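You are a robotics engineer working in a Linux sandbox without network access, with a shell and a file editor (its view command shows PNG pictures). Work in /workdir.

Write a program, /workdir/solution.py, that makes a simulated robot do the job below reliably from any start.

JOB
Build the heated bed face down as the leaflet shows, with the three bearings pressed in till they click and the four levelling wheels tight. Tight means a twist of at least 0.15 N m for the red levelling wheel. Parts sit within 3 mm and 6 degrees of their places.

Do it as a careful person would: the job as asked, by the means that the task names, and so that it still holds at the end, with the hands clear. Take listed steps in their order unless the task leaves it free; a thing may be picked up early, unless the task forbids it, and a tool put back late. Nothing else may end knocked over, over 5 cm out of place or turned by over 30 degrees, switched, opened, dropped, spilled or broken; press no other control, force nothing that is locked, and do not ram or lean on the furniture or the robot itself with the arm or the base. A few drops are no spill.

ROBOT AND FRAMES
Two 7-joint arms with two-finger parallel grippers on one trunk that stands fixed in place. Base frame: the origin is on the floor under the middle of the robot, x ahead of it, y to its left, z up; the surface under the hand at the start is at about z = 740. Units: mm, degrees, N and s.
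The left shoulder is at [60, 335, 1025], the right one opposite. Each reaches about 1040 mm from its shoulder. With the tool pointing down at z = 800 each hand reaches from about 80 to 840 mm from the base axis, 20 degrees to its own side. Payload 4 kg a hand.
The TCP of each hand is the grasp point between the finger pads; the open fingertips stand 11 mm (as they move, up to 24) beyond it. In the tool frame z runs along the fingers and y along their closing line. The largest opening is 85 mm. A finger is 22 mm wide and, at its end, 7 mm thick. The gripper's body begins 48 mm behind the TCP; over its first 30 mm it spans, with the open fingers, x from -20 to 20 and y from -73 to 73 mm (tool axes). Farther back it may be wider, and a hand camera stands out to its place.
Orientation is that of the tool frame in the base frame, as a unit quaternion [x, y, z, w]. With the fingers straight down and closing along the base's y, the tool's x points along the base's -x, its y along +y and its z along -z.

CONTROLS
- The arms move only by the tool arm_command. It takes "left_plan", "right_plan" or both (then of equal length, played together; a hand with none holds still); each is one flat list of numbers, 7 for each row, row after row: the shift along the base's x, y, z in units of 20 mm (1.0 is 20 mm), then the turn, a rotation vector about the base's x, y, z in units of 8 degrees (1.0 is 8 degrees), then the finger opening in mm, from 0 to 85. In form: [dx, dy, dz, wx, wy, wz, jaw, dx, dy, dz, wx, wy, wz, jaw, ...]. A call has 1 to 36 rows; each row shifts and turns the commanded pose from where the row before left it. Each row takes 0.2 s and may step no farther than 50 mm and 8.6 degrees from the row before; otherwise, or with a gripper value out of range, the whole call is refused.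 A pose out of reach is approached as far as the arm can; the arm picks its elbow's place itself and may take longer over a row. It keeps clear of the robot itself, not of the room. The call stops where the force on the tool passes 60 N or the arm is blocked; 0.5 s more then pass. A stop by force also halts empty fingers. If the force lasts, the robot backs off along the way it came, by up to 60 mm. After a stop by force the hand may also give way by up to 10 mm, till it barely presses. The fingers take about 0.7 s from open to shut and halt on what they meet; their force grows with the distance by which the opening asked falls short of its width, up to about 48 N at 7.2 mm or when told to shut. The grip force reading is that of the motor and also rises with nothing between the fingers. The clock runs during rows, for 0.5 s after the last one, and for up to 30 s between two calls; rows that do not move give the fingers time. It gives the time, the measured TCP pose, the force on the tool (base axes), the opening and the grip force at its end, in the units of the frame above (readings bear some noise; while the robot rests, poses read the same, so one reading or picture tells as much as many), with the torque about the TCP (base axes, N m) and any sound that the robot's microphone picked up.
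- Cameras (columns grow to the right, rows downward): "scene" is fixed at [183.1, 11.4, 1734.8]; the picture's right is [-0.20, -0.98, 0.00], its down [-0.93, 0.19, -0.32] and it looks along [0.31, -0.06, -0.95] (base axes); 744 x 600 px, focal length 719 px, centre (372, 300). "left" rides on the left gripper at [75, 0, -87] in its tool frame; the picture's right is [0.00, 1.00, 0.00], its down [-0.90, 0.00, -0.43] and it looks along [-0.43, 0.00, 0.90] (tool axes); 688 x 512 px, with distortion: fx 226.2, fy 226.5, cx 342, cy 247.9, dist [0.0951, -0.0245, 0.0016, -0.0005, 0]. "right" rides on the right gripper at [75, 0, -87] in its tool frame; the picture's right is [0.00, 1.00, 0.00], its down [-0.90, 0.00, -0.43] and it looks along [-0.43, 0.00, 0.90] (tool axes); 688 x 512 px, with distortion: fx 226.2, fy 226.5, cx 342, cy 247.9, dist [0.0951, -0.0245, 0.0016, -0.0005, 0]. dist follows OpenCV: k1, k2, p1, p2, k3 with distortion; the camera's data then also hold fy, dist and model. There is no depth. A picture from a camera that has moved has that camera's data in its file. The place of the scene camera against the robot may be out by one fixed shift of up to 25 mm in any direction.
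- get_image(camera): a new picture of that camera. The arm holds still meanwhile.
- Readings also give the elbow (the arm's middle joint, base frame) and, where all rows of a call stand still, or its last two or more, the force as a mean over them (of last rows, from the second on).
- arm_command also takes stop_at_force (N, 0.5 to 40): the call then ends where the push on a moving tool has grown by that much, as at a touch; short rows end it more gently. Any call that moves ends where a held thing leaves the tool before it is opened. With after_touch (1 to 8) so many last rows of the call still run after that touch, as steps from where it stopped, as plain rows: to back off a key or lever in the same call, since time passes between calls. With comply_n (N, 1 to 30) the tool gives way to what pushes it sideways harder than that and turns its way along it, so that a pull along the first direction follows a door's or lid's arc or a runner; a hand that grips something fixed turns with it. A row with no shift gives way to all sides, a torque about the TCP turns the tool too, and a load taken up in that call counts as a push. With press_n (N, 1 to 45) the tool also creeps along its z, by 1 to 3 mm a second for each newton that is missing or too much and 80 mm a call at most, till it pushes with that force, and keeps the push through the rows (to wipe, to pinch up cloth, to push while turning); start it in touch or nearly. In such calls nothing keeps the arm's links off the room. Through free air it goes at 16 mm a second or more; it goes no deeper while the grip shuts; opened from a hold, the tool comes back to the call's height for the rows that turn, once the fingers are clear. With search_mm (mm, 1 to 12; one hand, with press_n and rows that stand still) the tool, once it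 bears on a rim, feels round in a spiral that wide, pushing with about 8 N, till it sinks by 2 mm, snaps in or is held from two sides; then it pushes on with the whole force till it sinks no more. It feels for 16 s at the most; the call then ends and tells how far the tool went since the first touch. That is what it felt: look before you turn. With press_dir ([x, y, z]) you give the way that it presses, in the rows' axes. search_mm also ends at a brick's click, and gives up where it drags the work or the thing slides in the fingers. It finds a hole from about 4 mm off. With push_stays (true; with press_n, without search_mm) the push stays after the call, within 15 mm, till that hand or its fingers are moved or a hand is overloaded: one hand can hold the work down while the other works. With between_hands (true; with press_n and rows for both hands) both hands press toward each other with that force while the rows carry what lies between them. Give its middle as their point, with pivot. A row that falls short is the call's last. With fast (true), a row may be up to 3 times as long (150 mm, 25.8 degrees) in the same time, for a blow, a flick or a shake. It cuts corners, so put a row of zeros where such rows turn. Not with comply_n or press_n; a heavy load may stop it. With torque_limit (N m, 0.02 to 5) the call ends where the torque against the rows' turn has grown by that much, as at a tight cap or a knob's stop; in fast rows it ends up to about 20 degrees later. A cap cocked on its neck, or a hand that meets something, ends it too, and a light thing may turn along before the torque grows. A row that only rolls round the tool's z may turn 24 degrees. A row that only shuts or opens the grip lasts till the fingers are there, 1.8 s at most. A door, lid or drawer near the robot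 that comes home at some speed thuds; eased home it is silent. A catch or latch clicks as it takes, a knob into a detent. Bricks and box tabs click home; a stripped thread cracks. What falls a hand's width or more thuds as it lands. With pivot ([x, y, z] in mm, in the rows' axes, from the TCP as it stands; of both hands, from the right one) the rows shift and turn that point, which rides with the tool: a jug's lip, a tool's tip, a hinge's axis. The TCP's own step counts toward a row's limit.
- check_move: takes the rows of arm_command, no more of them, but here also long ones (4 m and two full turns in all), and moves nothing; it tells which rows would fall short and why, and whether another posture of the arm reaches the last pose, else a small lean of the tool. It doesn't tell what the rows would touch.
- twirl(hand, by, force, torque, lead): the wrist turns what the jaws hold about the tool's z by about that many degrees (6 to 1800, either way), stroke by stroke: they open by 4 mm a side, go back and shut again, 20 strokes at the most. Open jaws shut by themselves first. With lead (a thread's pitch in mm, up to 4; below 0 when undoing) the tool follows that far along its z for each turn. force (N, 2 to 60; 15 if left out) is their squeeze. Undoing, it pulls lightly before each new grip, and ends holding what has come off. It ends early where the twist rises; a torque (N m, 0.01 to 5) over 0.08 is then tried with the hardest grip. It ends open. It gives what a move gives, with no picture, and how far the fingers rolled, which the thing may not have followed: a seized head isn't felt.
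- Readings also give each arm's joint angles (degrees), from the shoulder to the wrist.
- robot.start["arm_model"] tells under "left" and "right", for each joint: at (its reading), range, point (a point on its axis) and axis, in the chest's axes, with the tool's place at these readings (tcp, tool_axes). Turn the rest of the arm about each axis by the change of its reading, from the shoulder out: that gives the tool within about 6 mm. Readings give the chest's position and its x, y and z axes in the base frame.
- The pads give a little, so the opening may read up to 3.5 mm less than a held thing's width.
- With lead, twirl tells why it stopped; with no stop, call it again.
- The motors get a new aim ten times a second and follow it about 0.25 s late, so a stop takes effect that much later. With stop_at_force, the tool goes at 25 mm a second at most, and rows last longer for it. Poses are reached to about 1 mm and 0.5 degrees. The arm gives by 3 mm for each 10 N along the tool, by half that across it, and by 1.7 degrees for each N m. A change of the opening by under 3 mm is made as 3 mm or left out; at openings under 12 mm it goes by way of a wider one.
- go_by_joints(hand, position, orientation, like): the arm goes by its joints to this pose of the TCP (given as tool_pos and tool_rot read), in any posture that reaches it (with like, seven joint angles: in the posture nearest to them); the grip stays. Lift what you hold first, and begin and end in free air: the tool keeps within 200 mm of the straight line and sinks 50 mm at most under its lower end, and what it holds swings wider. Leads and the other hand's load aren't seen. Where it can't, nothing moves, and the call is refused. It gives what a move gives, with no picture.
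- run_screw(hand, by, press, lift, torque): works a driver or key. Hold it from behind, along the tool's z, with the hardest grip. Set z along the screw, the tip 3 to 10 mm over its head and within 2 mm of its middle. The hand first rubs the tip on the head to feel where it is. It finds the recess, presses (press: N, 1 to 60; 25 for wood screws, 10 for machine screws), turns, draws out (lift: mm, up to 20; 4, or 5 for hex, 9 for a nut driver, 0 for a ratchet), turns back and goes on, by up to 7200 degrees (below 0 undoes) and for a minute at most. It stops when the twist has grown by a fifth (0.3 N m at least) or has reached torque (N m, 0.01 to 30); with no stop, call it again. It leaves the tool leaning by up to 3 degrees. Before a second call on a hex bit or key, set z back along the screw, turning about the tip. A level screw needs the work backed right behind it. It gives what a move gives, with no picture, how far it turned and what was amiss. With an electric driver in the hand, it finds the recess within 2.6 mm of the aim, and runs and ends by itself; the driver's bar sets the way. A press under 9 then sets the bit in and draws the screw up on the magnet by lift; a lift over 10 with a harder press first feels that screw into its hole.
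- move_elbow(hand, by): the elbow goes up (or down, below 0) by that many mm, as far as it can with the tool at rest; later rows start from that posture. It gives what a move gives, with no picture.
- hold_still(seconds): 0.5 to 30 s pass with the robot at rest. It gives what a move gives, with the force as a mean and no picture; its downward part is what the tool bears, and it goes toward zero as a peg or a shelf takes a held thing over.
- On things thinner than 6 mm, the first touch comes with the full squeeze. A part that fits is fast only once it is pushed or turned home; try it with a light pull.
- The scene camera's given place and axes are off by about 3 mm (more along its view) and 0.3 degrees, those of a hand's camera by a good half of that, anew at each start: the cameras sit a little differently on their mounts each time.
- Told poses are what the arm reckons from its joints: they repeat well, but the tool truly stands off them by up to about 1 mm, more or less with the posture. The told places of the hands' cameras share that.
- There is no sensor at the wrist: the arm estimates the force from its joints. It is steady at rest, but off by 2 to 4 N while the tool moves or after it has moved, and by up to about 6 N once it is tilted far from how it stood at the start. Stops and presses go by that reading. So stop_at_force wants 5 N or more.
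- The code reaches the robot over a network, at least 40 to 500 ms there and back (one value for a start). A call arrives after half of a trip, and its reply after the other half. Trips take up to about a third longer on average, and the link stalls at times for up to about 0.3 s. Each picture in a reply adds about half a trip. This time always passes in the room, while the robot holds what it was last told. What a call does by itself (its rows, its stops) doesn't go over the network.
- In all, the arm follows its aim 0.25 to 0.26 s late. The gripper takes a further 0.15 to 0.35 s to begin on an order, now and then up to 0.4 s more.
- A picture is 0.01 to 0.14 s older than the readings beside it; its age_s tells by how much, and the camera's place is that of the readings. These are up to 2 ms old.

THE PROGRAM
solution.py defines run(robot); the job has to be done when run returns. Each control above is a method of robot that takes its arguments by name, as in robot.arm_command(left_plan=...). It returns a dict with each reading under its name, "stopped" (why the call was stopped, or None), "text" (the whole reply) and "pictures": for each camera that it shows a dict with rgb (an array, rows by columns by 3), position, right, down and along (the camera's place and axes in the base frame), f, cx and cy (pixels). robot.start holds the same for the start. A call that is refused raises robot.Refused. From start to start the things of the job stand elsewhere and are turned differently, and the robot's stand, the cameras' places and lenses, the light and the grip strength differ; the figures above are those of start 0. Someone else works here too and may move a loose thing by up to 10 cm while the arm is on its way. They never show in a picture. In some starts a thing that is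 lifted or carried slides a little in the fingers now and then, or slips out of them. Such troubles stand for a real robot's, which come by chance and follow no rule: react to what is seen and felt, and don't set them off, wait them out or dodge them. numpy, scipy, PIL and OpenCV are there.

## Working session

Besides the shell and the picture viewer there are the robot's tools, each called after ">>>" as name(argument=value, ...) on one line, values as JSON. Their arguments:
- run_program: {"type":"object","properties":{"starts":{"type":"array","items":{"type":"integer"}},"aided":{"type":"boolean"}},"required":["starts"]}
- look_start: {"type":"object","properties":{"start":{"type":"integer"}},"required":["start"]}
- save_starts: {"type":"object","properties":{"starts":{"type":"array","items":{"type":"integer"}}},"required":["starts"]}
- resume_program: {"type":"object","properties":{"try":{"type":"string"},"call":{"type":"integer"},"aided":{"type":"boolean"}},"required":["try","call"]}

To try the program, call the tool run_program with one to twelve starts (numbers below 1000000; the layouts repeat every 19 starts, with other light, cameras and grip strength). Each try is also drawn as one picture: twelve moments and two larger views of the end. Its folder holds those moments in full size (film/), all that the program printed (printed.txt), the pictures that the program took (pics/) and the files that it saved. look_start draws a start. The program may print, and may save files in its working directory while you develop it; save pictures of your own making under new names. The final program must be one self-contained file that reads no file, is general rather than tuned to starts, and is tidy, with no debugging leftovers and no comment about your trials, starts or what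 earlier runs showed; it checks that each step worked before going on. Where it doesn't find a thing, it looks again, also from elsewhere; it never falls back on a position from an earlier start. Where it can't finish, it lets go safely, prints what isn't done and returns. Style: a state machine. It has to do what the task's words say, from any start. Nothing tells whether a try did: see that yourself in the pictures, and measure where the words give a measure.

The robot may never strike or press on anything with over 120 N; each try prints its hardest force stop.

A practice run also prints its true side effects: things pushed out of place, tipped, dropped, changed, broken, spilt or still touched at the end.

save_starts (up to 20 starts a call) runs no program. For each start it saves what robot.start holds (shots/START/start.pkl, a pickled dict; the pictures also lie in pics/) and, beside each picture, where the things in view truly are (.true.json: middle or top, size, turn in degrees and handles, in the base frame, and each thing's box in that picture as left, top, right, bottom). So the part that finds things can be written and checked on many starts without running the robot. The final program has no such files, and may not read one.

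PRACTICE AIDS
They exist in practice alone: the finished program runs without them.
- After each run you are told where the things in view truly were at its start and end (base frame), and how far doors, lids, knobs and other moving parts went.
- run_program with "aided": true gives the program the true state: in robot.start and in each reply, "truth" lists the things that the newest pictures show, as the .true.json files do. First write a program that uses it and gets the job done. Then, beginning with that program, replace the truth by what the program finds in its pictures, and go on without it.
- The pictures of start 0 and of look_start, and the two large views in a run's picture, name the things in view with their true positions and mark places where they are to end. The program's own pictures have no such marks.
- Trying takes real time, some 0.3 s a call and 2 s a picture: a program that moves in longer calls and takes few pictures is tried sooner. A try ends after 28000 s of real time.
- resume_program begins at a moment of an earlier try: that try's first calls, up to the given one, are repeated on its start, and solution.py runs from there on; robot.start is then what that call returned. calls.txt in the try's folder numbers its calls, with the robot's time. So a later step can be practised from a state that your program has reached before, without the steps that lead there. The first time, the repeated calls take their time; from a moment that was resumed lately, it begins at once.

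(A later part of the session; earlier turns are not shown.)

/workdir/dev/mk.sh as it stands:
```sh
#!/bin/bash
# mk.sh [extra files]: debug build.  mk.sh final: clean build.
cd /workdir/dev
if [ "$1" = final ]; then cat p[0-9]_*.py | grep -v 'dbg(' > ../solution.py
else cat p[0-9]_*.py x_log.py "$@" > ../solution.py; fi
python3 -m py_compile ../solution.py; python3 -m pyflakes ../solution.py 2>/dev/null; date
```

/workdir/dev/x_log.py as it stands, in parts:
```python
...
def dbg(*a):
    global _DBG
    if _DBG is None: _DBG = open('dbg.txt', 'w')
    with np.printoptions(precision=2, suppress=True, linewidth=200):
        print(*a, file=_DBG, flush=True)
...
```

>>> run_program(starts=[138,139,140,141,142,143,144,145,146,147,148,149])

```text
start 138: the program ran to its end; ended at 1145 s after 746 calls; force stops 0; side effects: none; picture: runs/033_start138/film.png
truly, at the start (base frame, mm): heated bed plate middle [708.0, -30.0, 759.0], turned -1.0 degrees; cork pad middle [838.0, -285.0, 745.0], turned 179.0 degrees; cork pad middle [744.0, -376.0, 745.0], turned 163.0 degrees; cable bracket middle [564.0, -201.0, 748.0], turned 108.0 degrees; short spacer middle [844.0, -47.0, 747.0], turned -67.0 degrees; long spacer middle [526.0, -92.0, 749.0], turned 111.0 degrees; long spacer middle [581.0, -76.0, 749.0], turned -110.0 degrees; long spacer middle [555.0, -29.0, 749.0], turned -164.0 degrees; bed carriage middle [695.0, 157.0, 751.0], turned -109.0 degrees; red levelling wheel middle [643.0, -201.0, 747.0], turned -128.0 degrees; red levelling wheel middle [726.0, -244.0, 747.0], turned -30.0 degrees; red levelling wheel middle [466.0, -295.0, 747.0], turned 34.0 degrees; red levelling wheel middle [541.0, -314.0, 747.0], turned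 135.0 degrees; linear bearing middle [520.0, 197.0, 752.0], turned -71.0 degrees; linear bearing middle [536.0, 150.0, 752.0], turned -71.0 degrees; linear bearing middle [552.0, 102.0, 752.0], turned -71.0 degrees
truly, at the end (base frame, mm): heated bed plate middle [556.0, -33.0, 759.0], turned -13.0 degrees; cork pad middle [526.0, -27.0, 748.0], turned -12.0 degrees; cork pad middle [583.0, -41.0, 748.0], turned 168.0 degrees; cable bracket middle [513.0, 57.0, 749.0], turned -14.0 degrees; short spacer middle [509.0, 41.0, 754.0], turned 9.0 degrees; long spacer middle [481.0, -81.0, 752.0], turned 4.0 degrees; long spacer middle [603.0, -108.0, 752.0], turned 95.0 degrees; long spacer middle [629.0, 14.0, 752.0], turned -82.0 degrees; bed carriage middle [555.0, -34.0, 772.0], turned -13.0 degrees; red levelling wheel middle [603.0, -107.0, 772.0], turned 153.0 degrees; red levelling wheel middle [630.0, 14.0, 772.0], turned -15.0 degrees; red levelling wheel middle [482.0, -80.0, 772.0], turned -3.0 degrees; red levelling wheel middle [509.0, 41.0, 772.0], turned -129.0 degrees; linear bearing middle [538.0, -3.0, 775.0], turned 167.0 degrees; linear bearing middle [583.0, -13.0, 775.0], turned 167.0 degrees; linear bearing middle [549.0, -59.0, 775.0], turned -12.0 degrees
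Setback: the long spacer is not between the fingers
Setback: the cork pad slipped out of the fingers
The heated bed is built.

start 139: the program ran to its end; ended at 1045 s after 609 calls; force stops 0; side effects: none; picture: runs/033_start139/film.png
truly, at the start (base frame, mm): heated bed plate middle [567.0, 32.0, 759.0], turned -93.0 degrees; cork pad middle [699.0, -62.0, 745.0], turned 161.0 degrees; cork pad middle [758.0, -237.0, 745.0], turned 2.0 degrees; cable bracket middle [390.0, 255.0, 748.0], turned 170.0 degrees; short spacer middle [438.0, 88.0, 747.0], turned -180.0 degrees; long spacer middle [478.0, -224.0, 749.0], turned -161.0 degrees; long spacer middle [762.0, -3.0, 749.0], turned -79.0 degrees; long spacer middle [391.0, -32.0, 749.0], turned 92.0 degrees; bed carriage middle [678.0, 217.0, 751.0], turned 170.0 degrees; red levelling wheel middle [536.0, -275.0, 747.0], turned 6.0 degrees; red levelling wheel middle [563.0, -128.0, 747.0], turned 47.0 degrees; red levelling wheel middle [483.0, -154.0, 747.0], turned -158.0 degrees; red levelling wheel middle [388.0, 16.0, 747.0], turned 97.0 degrees; linear bearing middle [455.0, 253.0, 752.0], turned -84.0 degrees; linear bearing middle [460.0, 203.0, 752.0], turned -84.0 degrees; linear bearing middle [465.0, 153.0, 752.0], turned -84.0 degrees
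truly, at the end (base frame, mm): heated bed plate middle [569.0, 31.0, 759.0], turned -94.0 degrees; cork pad middle [570.0, 61.0, 748.0], turned 86.0 degrees; cork pad middle [566.0, 1.0, 748.0], turned 86.0 degrees; cable bracket middle [651.0, 88.0, 749.0], turned -94.0 degrees; short spacer middle [636.0, 89.0, 754.0], turned 110.0 degrees; long spacer middle [627.0, -35.0, 752.0], turned -163.0 degrees; long spacer middle [503.0, -27.0, 752.0], turned 44.0 degrees; bed carriage middle [569.0, 31.0, 772.0], turned -93.0 degrees; red levelling wheel middle [503.0, -27.0, 773.0], turned -57.0 degrees; red levelling wheel middle [627.0, -35.0, 772.0], turned 21.0 degrees; red levelling wheel middle [635.0, 89.0, 772.0], turned 167.0 degrees; red levelling wheel middle [511.0, 97.0, 772.0], turned 24.0 degrees; linear bearing middle [543.0, 33.0, 775.0], turned -93.0 degrees; linear bearing middle [597.0, 52.0, 775.0], turned 87.0 degrees; linear bearing middle [594.0, 6.0, 775.0], turned -93.0 degrees; cross screwdriver middle [604.0, 467.0, 841.0], turned 0.0 degrees
The heated bed is built.

start 140: the program ran to its end; ended at 1054 s after 610 calls; force stops 0; side effects: none; picture: runs/033_start140/film.png
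truly, at the start (base frame, mm): heated bed plate middle [595.0, 43.0, 759.0], turned -96.0 degrees; cork pad middle [733.0, -90.0, 745.0], turned -108.0 degrees; cork pad middle [790.0, -241.0, 745.0], turned -70.0 degrees; cable bracket middle [750.0, 67.0, 748.0], turned -31.0 degrees; short spacer middle [493.0, -95.0, 747.0], turned -98.0 degrees; long spacer middle [421.0, 11.0, 749.0], turned -78.0 degrees; long spacer middle [413.0, 169.0, 749.0], turned -151.0 degrees; long spacer middle [560.0, -96.0, 749.0], turned -105.0 degrees; bed carriage middle [601.0, 242.0, 751.0], turned -165.0 degrees; red levelling wheel middle [590.0, -154.0, 747.0], turned 173.0 degrees; red levelling wheel middle [581.0, -307.0, 747.0], turned 92.0 degrees; red levelling wheel middle [411.0, -287.0, 747.0], turned 6.0 degrees; red levelling wheel middle [447.0, -205.0, 747.0], turned -46.0 degrees; linear bearing middle [466.0, 305.0, 752.0], turned -88.0 degrees; linear bearing middle [467.0, 255.0, 752.0], turned -88.0 degrees; linear bearing middle [469.0, 205.0, 752.0], turned -88.0 degrees
truly, at the end (base frame, mm): heated bed plate middle [597.0, 43.0, 759.0], turned -98.0 degrees; cork pad middle [601.0, 73.0, 748.0], turned -98.0 degrees; cork pad middle [593.0, 13.0, 748.0], turned -98.0 degrees; cable bracket middle [683.0, 92.0, 749.0], turned -98.0 degrees; short spacer middle [668.0, 95.0, 754.0], turned -32.0 degrees; long spacer middle [545.0, 113.0, 752.0], turned -176.0 degrees; long spacer middle [649.0, -28.0, 752.0], turned -9.0 degrees; long spacer middle [526.0, -9.0, 752.0], turned 102.0 degrees; bed carriage middle [597.0, 42.0, 772.0], turned -98.0 degrees; red levelling wheel middle [527.0, -10.0, 773.0], turned 63.0 degrees; red levelling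 wheel middle [545.0, 113.0, 772.0], turned -87.0 degrees; red levelling wheel middle [649.0, -28.0, 772.0], turned 25.0 degrees; red levelling wheel middle [668.0, 95.0, 772.0], turned -42.0 degrees; linear bearing middle [626.0, 61.0, 775.0], turned -98.0 degrees; linear bearing middle [620.0, 16.0, 775.0], turned 82.0 degrees; linear bearing middle [572.0, 46.0, 775.0], turned -99.0 degrees
The heated bed is built.

start 141: the program ran to its end; ended at 1166 s after 693 calls; force stops 0; side effects: none; picture: runs/033_start141/film.png
truly, at the start (base frame, mm): heated bed plate middle [607.0, 150.0, 759.0], turned 95.0 degrees; cork pad middle [377.0, -107.0, 745.0], turned -1.0 degrees; cork pad middle [550.0, -20.0, 745.0], turned 85.0 degrees; cable bracket middle [680.0, 17.0, 748.0], turned -73.0 degrees; short spacer middle [375.0, 296.0, 747.0], turned 28.0 degrees; long spacer middle [728.0, -89.0, 749.0], turned -121.0 degrees; long spacer middle [561.0, -226.0, 749.0], turned 87.0 degrees; long spacer middle [494.0, -126.0, 749.0], turned 90.0 degrees; bed carriage middle [639.0, 376.0, 751.0], turned -163.0 degrees; red levelling wheel middle [595.0, -96.0, 747.0], turned -27.0 degrees; red levelling wheel middle [461.0, 97.0, 747.0], turned -113.0 degrees; red levelling wheel middle [491.0, -184.0, 747.0], turned 106.0 degrees; red levelling wheel middle [453.0, -48.0, 747.0], turned 32.0 degrees; linear bearing middle [488.0, 361.0, 752.0], turned -89.0 degrees; linear bearing middle [489.0, 311.0, 752.0], turned -89.0 degrees; linear bearing middle [491.0, 261.0, 752.0], turned -89.0 degrees
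truly, at the end (base frame, mm): heated bed plate middle [491.0, 86.0, 759.0], turned 74.0 degrees; cork pad middle [482.0, 58.0, 748.0], turned -106.0 degrees; cork pad middle [498.0, 114.0, 748.0], turned -106.0 degrees; cable bracket middle [398.0, 49.0, 749.0], turned 74.0 degrees; short spacer middle [413.0, 44.0, 754.0], turned 8.0 degrees; long spacer middle [533.0, 9.0, 752.0], turned 145.0 degrees; long spacer middle [449.0, 163.0, 752.0], turned -32.0 degrees; bed carriage middle [491.0, 85.0, 772.0], turned 74.0 degrees; red levelling wheel middle [567.0, 128.0, 772.0], turned -160.0 degrees; red levelling wheel middle [448.0, 163.0, 772.0], turned 38.0 degrees; red levelling wheel middle [533.0, 9.0, 772.0], turned 84.0 degrees; red levelling wheel middle [414.0, 44.0, 772.0], turned 6.0 degrees; linear bearing middle [459.0, 71.0, 775.0], turned -105.0 degrees; linear bearing middle [472.0, 115.0, 775.0], turned -105.0 degrees; linear bearing middle [516.0, 78.0, 775.0], turned -106.0 degrees; lane divider middle [500.0, -354.0, 773.0], turned -90.0 degrees
The heated bed is built.

start 142: the program ran to its end; ended at 1342 s after 696 calls; force stops 0; side effects: none; picture: runs/033_start142/film.png
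truly, at the start (base frame, mm): heated bed plate middle [650.0, 69.0, 759.0], turned -91.0 degrees; cork pad middle [750.0, -86.0, 745.0], turned -180.0 degrees; cork pad middle [839.0, -227.0, 745.0], turned 102.0 degrees; cable bracket middle [440.0, 248.0, 748.0], turned 96.0 degrees; short spacer middle [782.0, 5.0, 747.0], turned -156.0 degrees; long spacer middle [421.0, -208.0, 749.0], turned 28.0 degrees; long spacer middle [516.0, 59.0, 749.0], turned 14.0 degrees; long spacer middle [500.0, -142.0, 749.0], turned 147.0 degrees; bed carriage middle [667.0, 271.0, 751.0], turned 13.0 degrees; red levelling wheel middle [642.0, -237.0, 747.0], turned 133.0 degrees; red levelling wheel middle [468.0, -71.0, 747.0], turned -44.0 degrees; red levelling wheel middle [656.0, -88.0, 747.0], turned -42.0 degrees; red levelling wheel middle [460.0, 56.0, 747.0], turned -26.0 degrees; linear bearing middle [528.0, 349.0, 752.0], turned -90.0 degrees; linear bearing middle [528.0, 299.0, 752.0], turned -90.0 degrees; linear bearing middle [528.0, 249.0, 752.0], turned -90.0 degrees
truly, at the end (base frame, mm): heated bed plate middle [603.0, 45.0, 759.0], turned -98.0 degrees; cork pad middle [599.0, 16.0, 748.0], turned 82.0 degrees; cork pad middle [607.0, 75.0, 748.0], turned 82.0 degrees; cable bracket middle [690.0, 96.0, 749.0], turned -96.0 degrees; long spacer middle [656.0, -25.0, 752.0], turned 108.0 degrees; long spacer middle [533.0, -8.0, 752.0], turned -131.0 degrees; bed carriage middle [603.0, 45.0, 772.0], turned -98.0 degrees; red levelling wheel middle [551.0, 116.0, 772.0], turned -41.0 degrees; red levelling wheel middle [673.0, 98.0, 772.0], turned 134.0 degrees; red levelling wheel middle [655.0, -25.0, 772.0], turned -95.0 degrees; red levelling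 wheel middle [533.0, -7.0, 773.0], turned 31.0 degrees; linear bearing middle [632.0, 64.0, 775.0], turned 82.0 degrees; linear bearing middle [625.0, 19.0, 775.0], turned 82.0 degrees; linear bearing middle [577.0, 49.0, 775.0], turned 82.0 degrees; lane divider middle [550.0, -404.0, 773.0], turned -90.0 degrees; lane divider middle [550.0, -368.0, 773.0], turned -90.0 degrees
Setback: the carriage slipped out of the fingers
Setback: the bearing slipped out of the fingers
The heated bed is built.

start 143: the program ran to its end; ended at 1075 s after 659 calls; force stops 0; side effects: none; picture: runs/033_start143/film.png
truly, at the start (base frame, mm): heated bed plate middle [640.0, 72.0, 759.0], turned 90.0 degrees; cork pad middle [780.0, 64.0, 745.0], turned -22.0 degrees; cork pad middle [502.0, -61.0, 745.0], turned 97.0 degrees; cable bracket middle [675.0, -61.0, 748.0], turned 125.0 degrees; short spacer middle [611.0, -44.0, 747.0], turned 101.0 degrees; long spacer middle [505.0, 162.0, 749.0], turned 167.0 degrees; long spacer middle [463.0, 5.0, 749.0], turned 20.0 degrees; long spacer middle [693.0, -131.0, 749.0], turned -152.0 degrees; bed carriage middle [675.0, 265.0, 751.0], turned -179.0 degrees; red levelling wheel middle [481.0, -167.0, 747.0], turned -68.0 degrees; red levelling wheel middle [602.0, -184.0, 747.0], turned -79.0 degrees; red levelling wheel middle [497.0, 76.0, 747.0], turned 25.0 degrees; red levelling wheel middle [772.0, -270.0, 747.0], turned -173.0 degrees; linear bearing middle [444.0, 333.0, 752.0], turned -57.0 degrees; linear bearing middle [471.0, 291.0, 752.0], turned -57.0 degrees; linear bearing middle [498.0, 249.0, 752.0], turned -57.0 degrees
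truly, at the end (base frame, mm): heated bed plate middle [612.0, 67.0, 759.0], turned 74.0 degrees; cork pad middle [620.0, 94.0, 748.0], turned -105.0 degrees; cork pad middle [604.0, 38.0, 748.0], turned 74.0 degrees; cable bracket middle [520.0, 28.0, 749.0], turned 74.0 degrees; short spacer middle [536.0, 23.0, 754.0], turned -36.0 degrees; long spacer middle [656.0, -10.0, 752.0], turned 179.0 degrees; bed carriage middle [613.0, 66.0, 772.0], turned 75.0 degrees; red levelling wheel middle [536.0, 24.0, 772.0], turned -96.0 degrees; red levelling wheel middle [655.0, -10.0, 772.0], turned 5.0 degrees; red levelling wheel middle [689.0, 110.0, 772.0], turned 133.0 degrees; red levelling wheel middle [569.0, 143.0, 772.0], turned -44.0 degrees; linear bearing middle [581.0, 51.0, 775.0], turned -106.0 degrees; linear bearing middle [638.0, 59.0, 775.0], turned 74.0 degrees; linear bearing middle [594.0, 95.0, 775.0], turned 74.0 degrees; lane divider middle [550.0, -404.0, 773.0], turned -90.0 degrees; lane divider middle [550.0, -368.0, 773.0], turned -90.0 degrees
Setback: the levelling wheel is not between the fingers
The heated bed is built.

start 144: the program ran to its end; ended at 1028 s after 603 calls; force stops 0; side effects: none; picture: runs/033_start144/film.png
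truly, at the start (base frame, mm): heated bed plate middle [592.0, 19.0, 759.0], turned -86.0 degrees; cork pad middle [527.0, -140.0, 745.0], turned 27.0 degrees; cork pad middle [709.0, -271.0, 745.0], turned 119.0 degrees; cable bracket middle [391.0, 181.0, 748.0], turned -93.0 degrees; short spacer middle [384.0, 28.0, 747.0], turned 127.0 degrees; long spacer middle [481.0, -39.0, 749.0], turned -92.0 degrees; long spacer middle [422.0, -164.0, 749.0], turned 70.0 degrees; long spacer middle [374.0, -230.0, 749.0], turned 137.0 degrees; bed carriage middle [609.0, 222.0, 751.0], turned -122.0 degrees; red levelling wheel middle [831.0, -196.0, 747.0], turned 134.0 degrees; red levelling wheel middle [413.0, -37.0, 747.0], turned 138.0 degrees; red levelling wheel middle [711.0, -125.0, 747.0], turned 24.0 degrees; red levelling wheel middle [445.0, -281.0, 747.0], turned 12.0 degrees; linear bearing middle [471.0, 293.0, 752.0], turned -88.0 degrees; linear bearing middle [472.0, 243.0, 752.0], turned -88.0 degrees; linear bearing middle [474.0, 193.0, 752.0], turned -88.0 degrees
truly, at the end (base frame, mm): heated bed plate middle [596.0, 16.0, 759.0], turned -87.0 degrees; cork pad middle [595.0, 46.0, 748.0], turned -87.0 degrees; cork pad middle [598.0, -13.0, 748.0], turned 93.0 degrees; cable bracket middle [671.0, 82.0, 749.0], turned -87.0 degrees; long spacer middle [662.0, -43.0, 752.0], turned -101.0 degrees; long spacer middle [538.0, -50.0, 752.0], turned 87.0 degrees; long spacer middle [531.0, 74.0, 752.0], turned 79.0 degrees; bed carriage middle [597.0, 16.0, 772.0], turned -87.0 degrees; red levelling wheel middle [538.0, -50.0, 773.0], turned -1.0 degrees; red levelling wheel middle [655.0, 81.0, 772.0], turned -57.0 degrees; red levelling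 wheel middle [662.0, -43.0, 772.0], turned -47.0 degrees; red levelling wheel middle [531.0, 74.0, 772.0], turned -151.0 degrees; linear bearing middle [621.0, 40.0, 775.0], turned -87.0 degrees; linear bearing middle [624.0, -6.0, 775.0], turned 93.0 degrees; linear bearing middle [571.0, 14.0, 775.0], turned -87.0 degrees; cross screwdriver middle [604.0, 467.0, 841.0], turned 0.0 degrees
The heated bed is built.

start 145: the program ran to its end; ended at 988 s after 565 calls; force stops 0; side effects: none; picture: runs/033_start145/film.png
truly, at the start (base frame, mm): heated bed plate middle [625.0, 204.0, 759.0], turned -119.0 degrees; cork pad middle [697.0, -6.0, 745.0], turned -178.0 degrees; cork pad middle [716.0, -185.0, 745.0], turned -141.0 degrees; cable bracket middle [619.0, -46.0, 748.0], turned -51.0 degrees; short spacer middle [395.0, -63.0, 747.0], turned -118.0 degrees; long spacer middle [621.0, 22.0, 749.0], turned -157.0 degrees; long spacer middle [388.0, -148.0, 749.0], turned -85.0 degrees; long spacer middle [523.0, -90.0, 749.0], turned -115.0 degrees; bed carriage middle [592.0, 423.0, 751.0], turned -92.0 degrees; red levelling wheel middle [399.0, 136.0, 747.0], turned -41.0 degrees; red levelling wheel middle [578.0, -126.0, 747.0], turned 167.0 degrees; red levelling wheel middle [455.0, -156.0, 747.0], turned -129.0 degrees; red levelling wheel middle [403.0, 42.0, 747.0], turned 173.0 degrees; linear bearing middle [426.0, 333.0, 752.0], turned -103.0 degrees; linear bearing middle [414.0, 284.0, 752.0], turned -103.0 degrees; linear bearing middle [403.0, 235.0, 752.0], turned -103.0 degrees
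truly, at the end (base frame, mm): heated bed plate middle [530.0, 115.0, 759.0], turned -105.0 degrees; cork pad middle [522.0, 86.0, 748.0], turned 75.0 degrees; cork pad middle [539.0, 144.0, 748.0], turned 75.0 degrees; cable bracket middle [623.0, 153.0, 749.0], turned -106.0 degrees; short spacer middle [607.0, 158.0, 754.0], turned -130.0 degrees; long spacer middle [454.0, 72.0, 752.0], turned -68.0 degrees; long spacer middle [573.0, 39.0, 752.0], turned -8.0 degrees; long spacer middle [487.0, 191.0, 752.0], turned 18.0 degrees; bed carriage middle [530.0, 115.0, 772.0], turned -106.0 degrees; red levelling wheel middle [607.0, 158.0, 772.0], turned 111.0 degrees; red levelling wheel middle [574.0, 39.0, 772.0], turned 178.0 degrees; red levelling wheel middle [454.0, 72.0, 772.0], turned 155.0 degrees; red levelling wheel middle [487.0, 191.0, 772.0], turned 99.0 degrees; linear bearing middle [549.0, 86.0, 775.0], turned 75.0 degrees; linear bearing middle [505.0, 122.0, 775.0], turned -106.0 degrees; linear bearing middle [561.0, 130.0, 775.0], turned 75.0 degrees
The heated bed is built.

start 146: the program ran to its end; ended at 1086 s after 626 calls; force stops 0; side effects: none; picture: runs/033_start146/film.png
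truly, at the start (base frame, mm): heated bed plate middle [652.0, 41.0, 759.0], turned -86.0 degrees; cork pad middle [713.0, -148.0, 745.0], turned 98.0 degrees; cork pad middle [748.0, -263.0, 745.0], turned -85.0 degrees; cable bracket middle [479.0, 311.0, 748.0], turned -174.0 degrees; short spacer middle [469.0, -257.0, 747.0], turned 89.0 degrees; long spacer middle [527.0, 308.0, 749.0], turned -29.0 degrees; long spacer middle [539.0, 174.0, 749.0], turned 17.0 degrees; long spacer middle [530.0, -8.0, 749.0], turned 9.0 degrees; bed carriage middle [717.0, 299.0, 751.0], turned -11.0 degrees; red levelling wheel middle [604.0, -168.0, 747.0], turned 40.0 degrees; red levelling wheel middle [443.0, 162.0, 747.0], turned 54.0 degrees; red levelling wheel middle [481.0, -91.0, 747.0], turned 29.0 degrees; red levelling wheel middle [777.0, -6.0, 747.0], turned -153.0 degrees; linear bearing middle [586.0, 349.0, 752.0], turned -93.0 degrees; linear bearing middle [583.0, 299.0, 752.0], turned -93.0 degrees; linear bearing middle [580.0, 250.0, 752.0], turned -93.0 degrees
truly, at the end (base frame, mm): heated bed plate middle [548.0, 3.0, 759.0], turned -113.0 degrees; cork pad middle [536.0, -24.0, 748.0], turned 68.0 degrees; cork pad middle [559.0, 31.0, 748.0], turned 67.0 degrees; cable bracket middle [645.0, 30.0, 749.0], turned -113.0 degrees; short spacer middle [630.0, 37.0, 754.0], turned 156.0 degrees; long spacer middle [581.0, -78.0, 752.0], turned 53.0 degrees; long spacer middle [467.0, -30.0, 752.0], turned 99.0 degrees; long spacer middle [515.0, 85.0, 752.0], turned 136.0 degrees; bed carriage middle [547.0, 4.0, 772.0], turned -113.0 degrees; red levelling wheel middle [581.0, -78.0, 772.0], turned -21.0 degrees; red levelling wheel middle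 [467.0, -30.0, 773.0], turned 64.0 degrees; red levelling wheel middle [629.0, 37.0, 772.0], turned -88.0 degrees; red levelling wheel middle [515.0, 85.0, 772.0], turned -94.0 degrees; linear bearing middle [580.0, 15.0, 775.0], turned 67.0 degrees; linear bearing middle [562.0, -27.0, 775.0], turned 67.0 degrees; linear bearing middle [523.0, 14.0, 775.0], turned 67.0 degrees
The heated bed is built.

start 147: the program ran to its end; ended at 1091 s after 674 calls; force stops 0; side effects: none; picture: runs/033_start147/film.png
truly, at the start (base frame, mm): heated bed plate middle [627.0, -5.0, 759.0], turned -82.0 degrees; cork pad middle [782.0, -54.0, 745.0], turned -51.0 degrees; cork pad middle [831.0, -330.0, 745.0], turned 66.0 degrees; cable bracket middle [448.0, 36.0, 748.0], turned -158.0 degrees; short spacer middle [663.0, -118.0, 747.0], turned 144.0 degrees; long spacer middle [721.0, 107.0, 749.0], turned -149.0 degrees; long spacer middle [534.0, -167.0, 749.0], turned 171.0 degrees; long spacer middle [572.0, 124.0, 749.0], turned -147.0 degrees; bed carriage middle [700.0, 209.0, 751.0], turned 178.0 degrees; red levelling wheel middle [588.0, -156.0, 747.0], turned -175.0 degrees; red levelling wheel middle [490.0, -33.0, 747.0], turned 162.0 degrees; red levelling wheel middle [430.0, -222.0, 747.0], turned -170.0 degrees; red levelling wheel middle [511.0, -250.0, 747.0], turned 59.0 degrees; linear bearing middle [490.0, 246.0, 752.0], turned -86.0 degrees; linear bearing middle [494.0, 196.0, 752.0], turned -86.0 degrees; linear bearing middle [497.0, 146.0, 752.0], turned -86.0 degrees
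truly, at the end (base frame, mm): heated bed plate middle [572.0, -25.0, 759.0], turned -97.0 degrees; cork pad middle [576.0, 5.0, 748.0], turned 83.0 degrees; cork pad middle [569.0, -54.0, 748.0], turned -97.0 degrees; cable bracket middle [657.0, 27.0, 749.0], turned -96.0 degrees; short spacer middle [642.0, 29.0, 754.0], turned 165.0 degrees; long spacer middle [504.0, -79.0, 752.0], turned 40.0 degrees; long spacer middle [627.0, -94.0, 752.0], turned 118.0 degrees; long spacer middle [518.0, 43.0, 752.0], turned 26.0 degrees; bed carriage middle [573.0, -25.0, 772.0], turned -97.0 degrees; red levelling wheel middle [627.0, -94.0, 772.0], turned 126.0 degrees; red levelling wheel middle [504.0, -79.0, 772.0], turned 117.0 degrees; red levelling wheel middle [641.0, 29.0, 772.0], turned -35.0 degrees; red levelling wheel middle [518.0, 44.0, 772.0], turned -156.0 degrees; linear bearing middle [601.0, -6.0, 775.0], turned -96.0 degrees; linear bearing middle [596.0, -51.0, 775.0], turned 84.0 degrees; linear bearing middle [547.0, -22.0, 775.0], turned -96.0 degrees
The heated bed is built.

start 148: the program ran to its end; ended at 1243 s after 629 calls; force stops 0; side effects: none; picture: runs/033_start148/film.png
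truly, at the start (base frame, mm): heated bed plate middle [666.0, 110.0, 759.0], turned 88.0 degrees; cork pad middle [704.0, -41.0, 745.0], turned -79.0 degrees; cork pad middle [700.0, -266.0, 745.0], turned -151.0 degrees; cable bracket middle [438.0, -10.0, 748.0], turned -168.0 degrees; short spacer middle [382.0, 195.0, 747.0], turned 76.0 degrees; long spacer middle [468.0, 75.0, 749.0], turned 127.0 degrees; long spacer middle [626.0, -88.0, 749.0], turned 35.0 degrees; long spacer middle [380.0, -74.0, 749.0], turned -156.0 degrees; bed carriage middle [603.0, 307.0, 751.0], turned -104.0 degrees; red levelling wheel middle [702.0, -131.0, 747.0], turned -92.0 degrees; red levelling wheel middle [399.0, -198.0, 747.0], turned -32.0 degrees; red levelling wheel middle [513.0, -6.0, 747.0], turned -139.0 degrees; red levelling wheel middle [539.0, -177.0, 747.0], turned -136.0 degrees; linear bearing middle [477.0, 296.0, 752.0], turned -90.0 degrees; linear bearing middle [477.0, 246.0, 752.0], turned -90.0 degrees; linear bearing middle [477.0, 196.0, 752.0], turned -90.0 degrees
truly, at the end (base frame, mm): heated bed plate middle [592.0, 80.0, 759.0], turned 86.0 degrees; cork pad middle [595.0, 109.0, 748.0], turned -93.0 degrees; cork pad middle [590.0, 51.0, 748.0], turned -93.0 degrees; cable bracket middle [509.0, 23.0, 749.0], turned 87.0 degrees; short spacer middle [525.0, 23.0, 754.0], turned 72.0 degrees; long spacer middle [658.0, 138.0, 752.0], turned 139.0 degrees; long spacer middle [650.0, 14.0, 752.0], turned 18.0 degrees; long spacer middle [535.0, 147.0, 752.0], turned 152.0 degrees; bed carriage middle [592.0, 81.0, 772.0], turned 86.0 degrees; red levelling wheel middle [649.0, 14.0, 772.0], turned -159.0 degrees; red levelling wheel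 middle [525.0, 23.0, 772.0], turned -91.0 degrees; red levelling wheel middle [658.0, 138.0, 773.0], turned 68.0 degrees; red levelling wheel middle [534.0, 147.0, 772.0], turned -12.0 degrees; linear bearing middle [568.0, 106.0, 775.0], turned -94.0 degrees; linear bearing middle [564.0, 60.0, 775.0], turned 86.0 degrees; linear bearing middle [618.0, 79.0, 775.0], turned -94.0 degrees
The heated bed is built.

start 149: the program ran to its end; ended at 1126 s after 677 calls; force stops 0; side effects: none; picture: runs/033_start149/film.png
truly, at the start (base frame, mm): heated bed plate middle [621.0, -6.0, 759.0], turned -88.0 degrees; cork pad middle [470.0, -7.0, 745.0], turned -103.0 degrees; cork pad middle [751.0, -238.0, 745.0], turned -158.0 degrees; cable bracket middle [450.0, 252.0, 748.0], turned -142.0 degrees; short spacer middle [604.0, -175.0, 747.0], turned 82.0 degrees; long spacer middle [773.0, 26.0, 749.0], turned -52.0 degrees; long spacer middle [461.0, 156.0, 749.0], turned 151.0 degrees; long spacer middle [671.0, -155.0, 749.0], turned -144.0 degrees; bed carriage middle [680.0, 183.0, 751.0], turned -18.0 degrees; red levelling wheel middle [460.0, -182.0, 747.0], turned 81.0 degrees; red levelling wheel middle [520.0, -296.0, 747.0], turned -50.0 degrees; red levelling wheel middle [437.0, -251.0, 747.0], turned 123.0 degrees; red levelling wheel middle [644.0, -244.0, 747.0], turned 0.0 degrees; linear bearing middle [547.0, 256.0, 752.0], turned -94.0 degrees; linear bearing middle [543.0, 206.0, 752.0], turned -94.0 degrees; linear bearing middle [540.0, 156.0, 752.0], turned -94.0 degrees
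truly, at the end (base frame, mm): heated bed plate middle [551.0, -1.0, 759.0], turned -80.0 degrees; cork pad middle [545.0, 29.0, 748.0], turned 100.0 degrees; cork pad middle [555.0, -29.0, 748.0], turned -80.0 degrees; cable bracket middle [617.0, 74.0, 749.0], turned -80.0 degrees; short spacer middle [602.0, 71.0, 754.0], turned -149.0 degrees; long spacer middle [623.0, -52.0, 752.0], turned -55.0 degrees; long spacer middle [479.0, 49.0, 752.0], turned 145.0 degrees; long spacer middle [500.0, -73.0, 752.0], turned 122.0 degrees; bed carriage middle [550.0, 0.0, 772.0], turned -80.0 degrees; red levelling wheel middle [500.0, -72.0, 773.0], turned 119.0 degrees; red levelling wheel middle [479.0, 50.0, 772.0], turned 158.0 degrees; red levelling wheel middle [601.0, 71.0, 772.0], turned -78.0 degrees; red levelling wheel middle [622.0, -51.0, 772.0], turned -42.0 degrees; linear bearing middle [572.0, 27.0, 775.0], turned -80.0 degrees; linear bearing middle [580.0, -19.0, 775.0], turned 100.0 degrees; linear bearing middle [524.0, -5.0, 775.0], turned 100.0 degrees
The heated bed is built.
```

```bash
cd /workdir/dev; python3 - <<'E'
import glob,re
for r in sorted(glob.glob('/workdir/runs/033_*')):
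    out=[];cur=None;clicks=0
    for l in open(r+'/dbg.txt'):
        if l.startswith('TURN'): cur=[0,[]]; out.append(cur)
        elif l.startswith('  stroke'): cur[0]+=int(l.split()[1])
        elif l.startswith('  pulled'): cur[1].append(float(l.split()[2]))
        elif l.startswith('  clicked True'): clicks+=1
    print(r[-3:],'clicks',clicks,[(c[0],c[1][-2:]) for c in out])
E
bash mk.sh final && python3 lint.py; cmp ../solution.py old/final_c.py && echo same; grep -n "open(\|pickle\|truth\|dbg" ../solution.py | head
```

```text
138 clicks 3 [(1156, [0.67, 0.38]), (1142, [0.63, 0.69]), (1124, [0.42, 0.39]), (1099, [0.46, 0.48])]
139 clicks 3 [(1145, [0.44, 0.57]), (1108, [0.44, 0.39]), (1108, [0.45, 0.33]), (1103, [0.5, 0.33])]
140 clicks 3 [(1150, [0.46, 0.49]), (1108, [0.57, 0.55]), (1108, [0.48, 0.37]), (1075, [0.39, 0.45])]
141 clicks 3 [(1111, [0.52, 0.56]), (1105, [0.39, 0.53]), (1097, [0.37, 0.39]), (1107, [0.62, 0.38])]
142 clicks 3 [(1128, [0.44, 0.41]), (1125, [0.33, 0.68]), (1111, [0.31, 0.76]), (1070, [0.21, 0.36])]
143 clicks 3 [(1179, [0.44, 0.59]), (1110, [0.63, 0.32]), (1103, [0.42, 0.58]), (1089, [0.4, 0.34])]
144 clicks 3 [(1160, [0.34, 0.46]), (1088, [0.31, 0.6]), (1081, [0.39, 0.41]), (1047, [0.39, 0.36])]
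145 clicks 3 [(1154, [0.67, 0.5]), (1110, [0.44, 0.29]), (1106, [0.61, 0.54]), (1110, [0.8, 0.54])]
146 clicks 3 [(1164, [0.72, 0.54]), (1114, [0.47, 0.6]), (1113, [0.37, 0.49]), (1086, [0.47, 0.5])]
147 clicks 3 [(1160, [0.35, 0.34]), (1110, [0.27, 0.39]), (1123, [0.46, 0.37]), (1122, [0.54, 0.37])]
148 clicks 3 [(1196, [0.1, 0.54]), (1150, [0.64, 0.57]), (1122, [0.37, 0.6]), (1101, [0.47, 0.51])]
149 clicks 3 [(1154, [0.4, 0.58]), (1119, [0.48, 0.33]), (1221, [0.38, 0.57]), (1057, [0.33, 0.48])]
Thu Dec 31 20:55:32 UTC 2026
attrs never read set()
undefined set()
lines 2125 longest 132 0
['import functools', 'import itertools', 'import cv2', 'import numpy as np', 'from scipy import fft, ndimage', 'from scipy.optimize import least_squares', 'from scipy.spatial.transform import Rotation']
same
```

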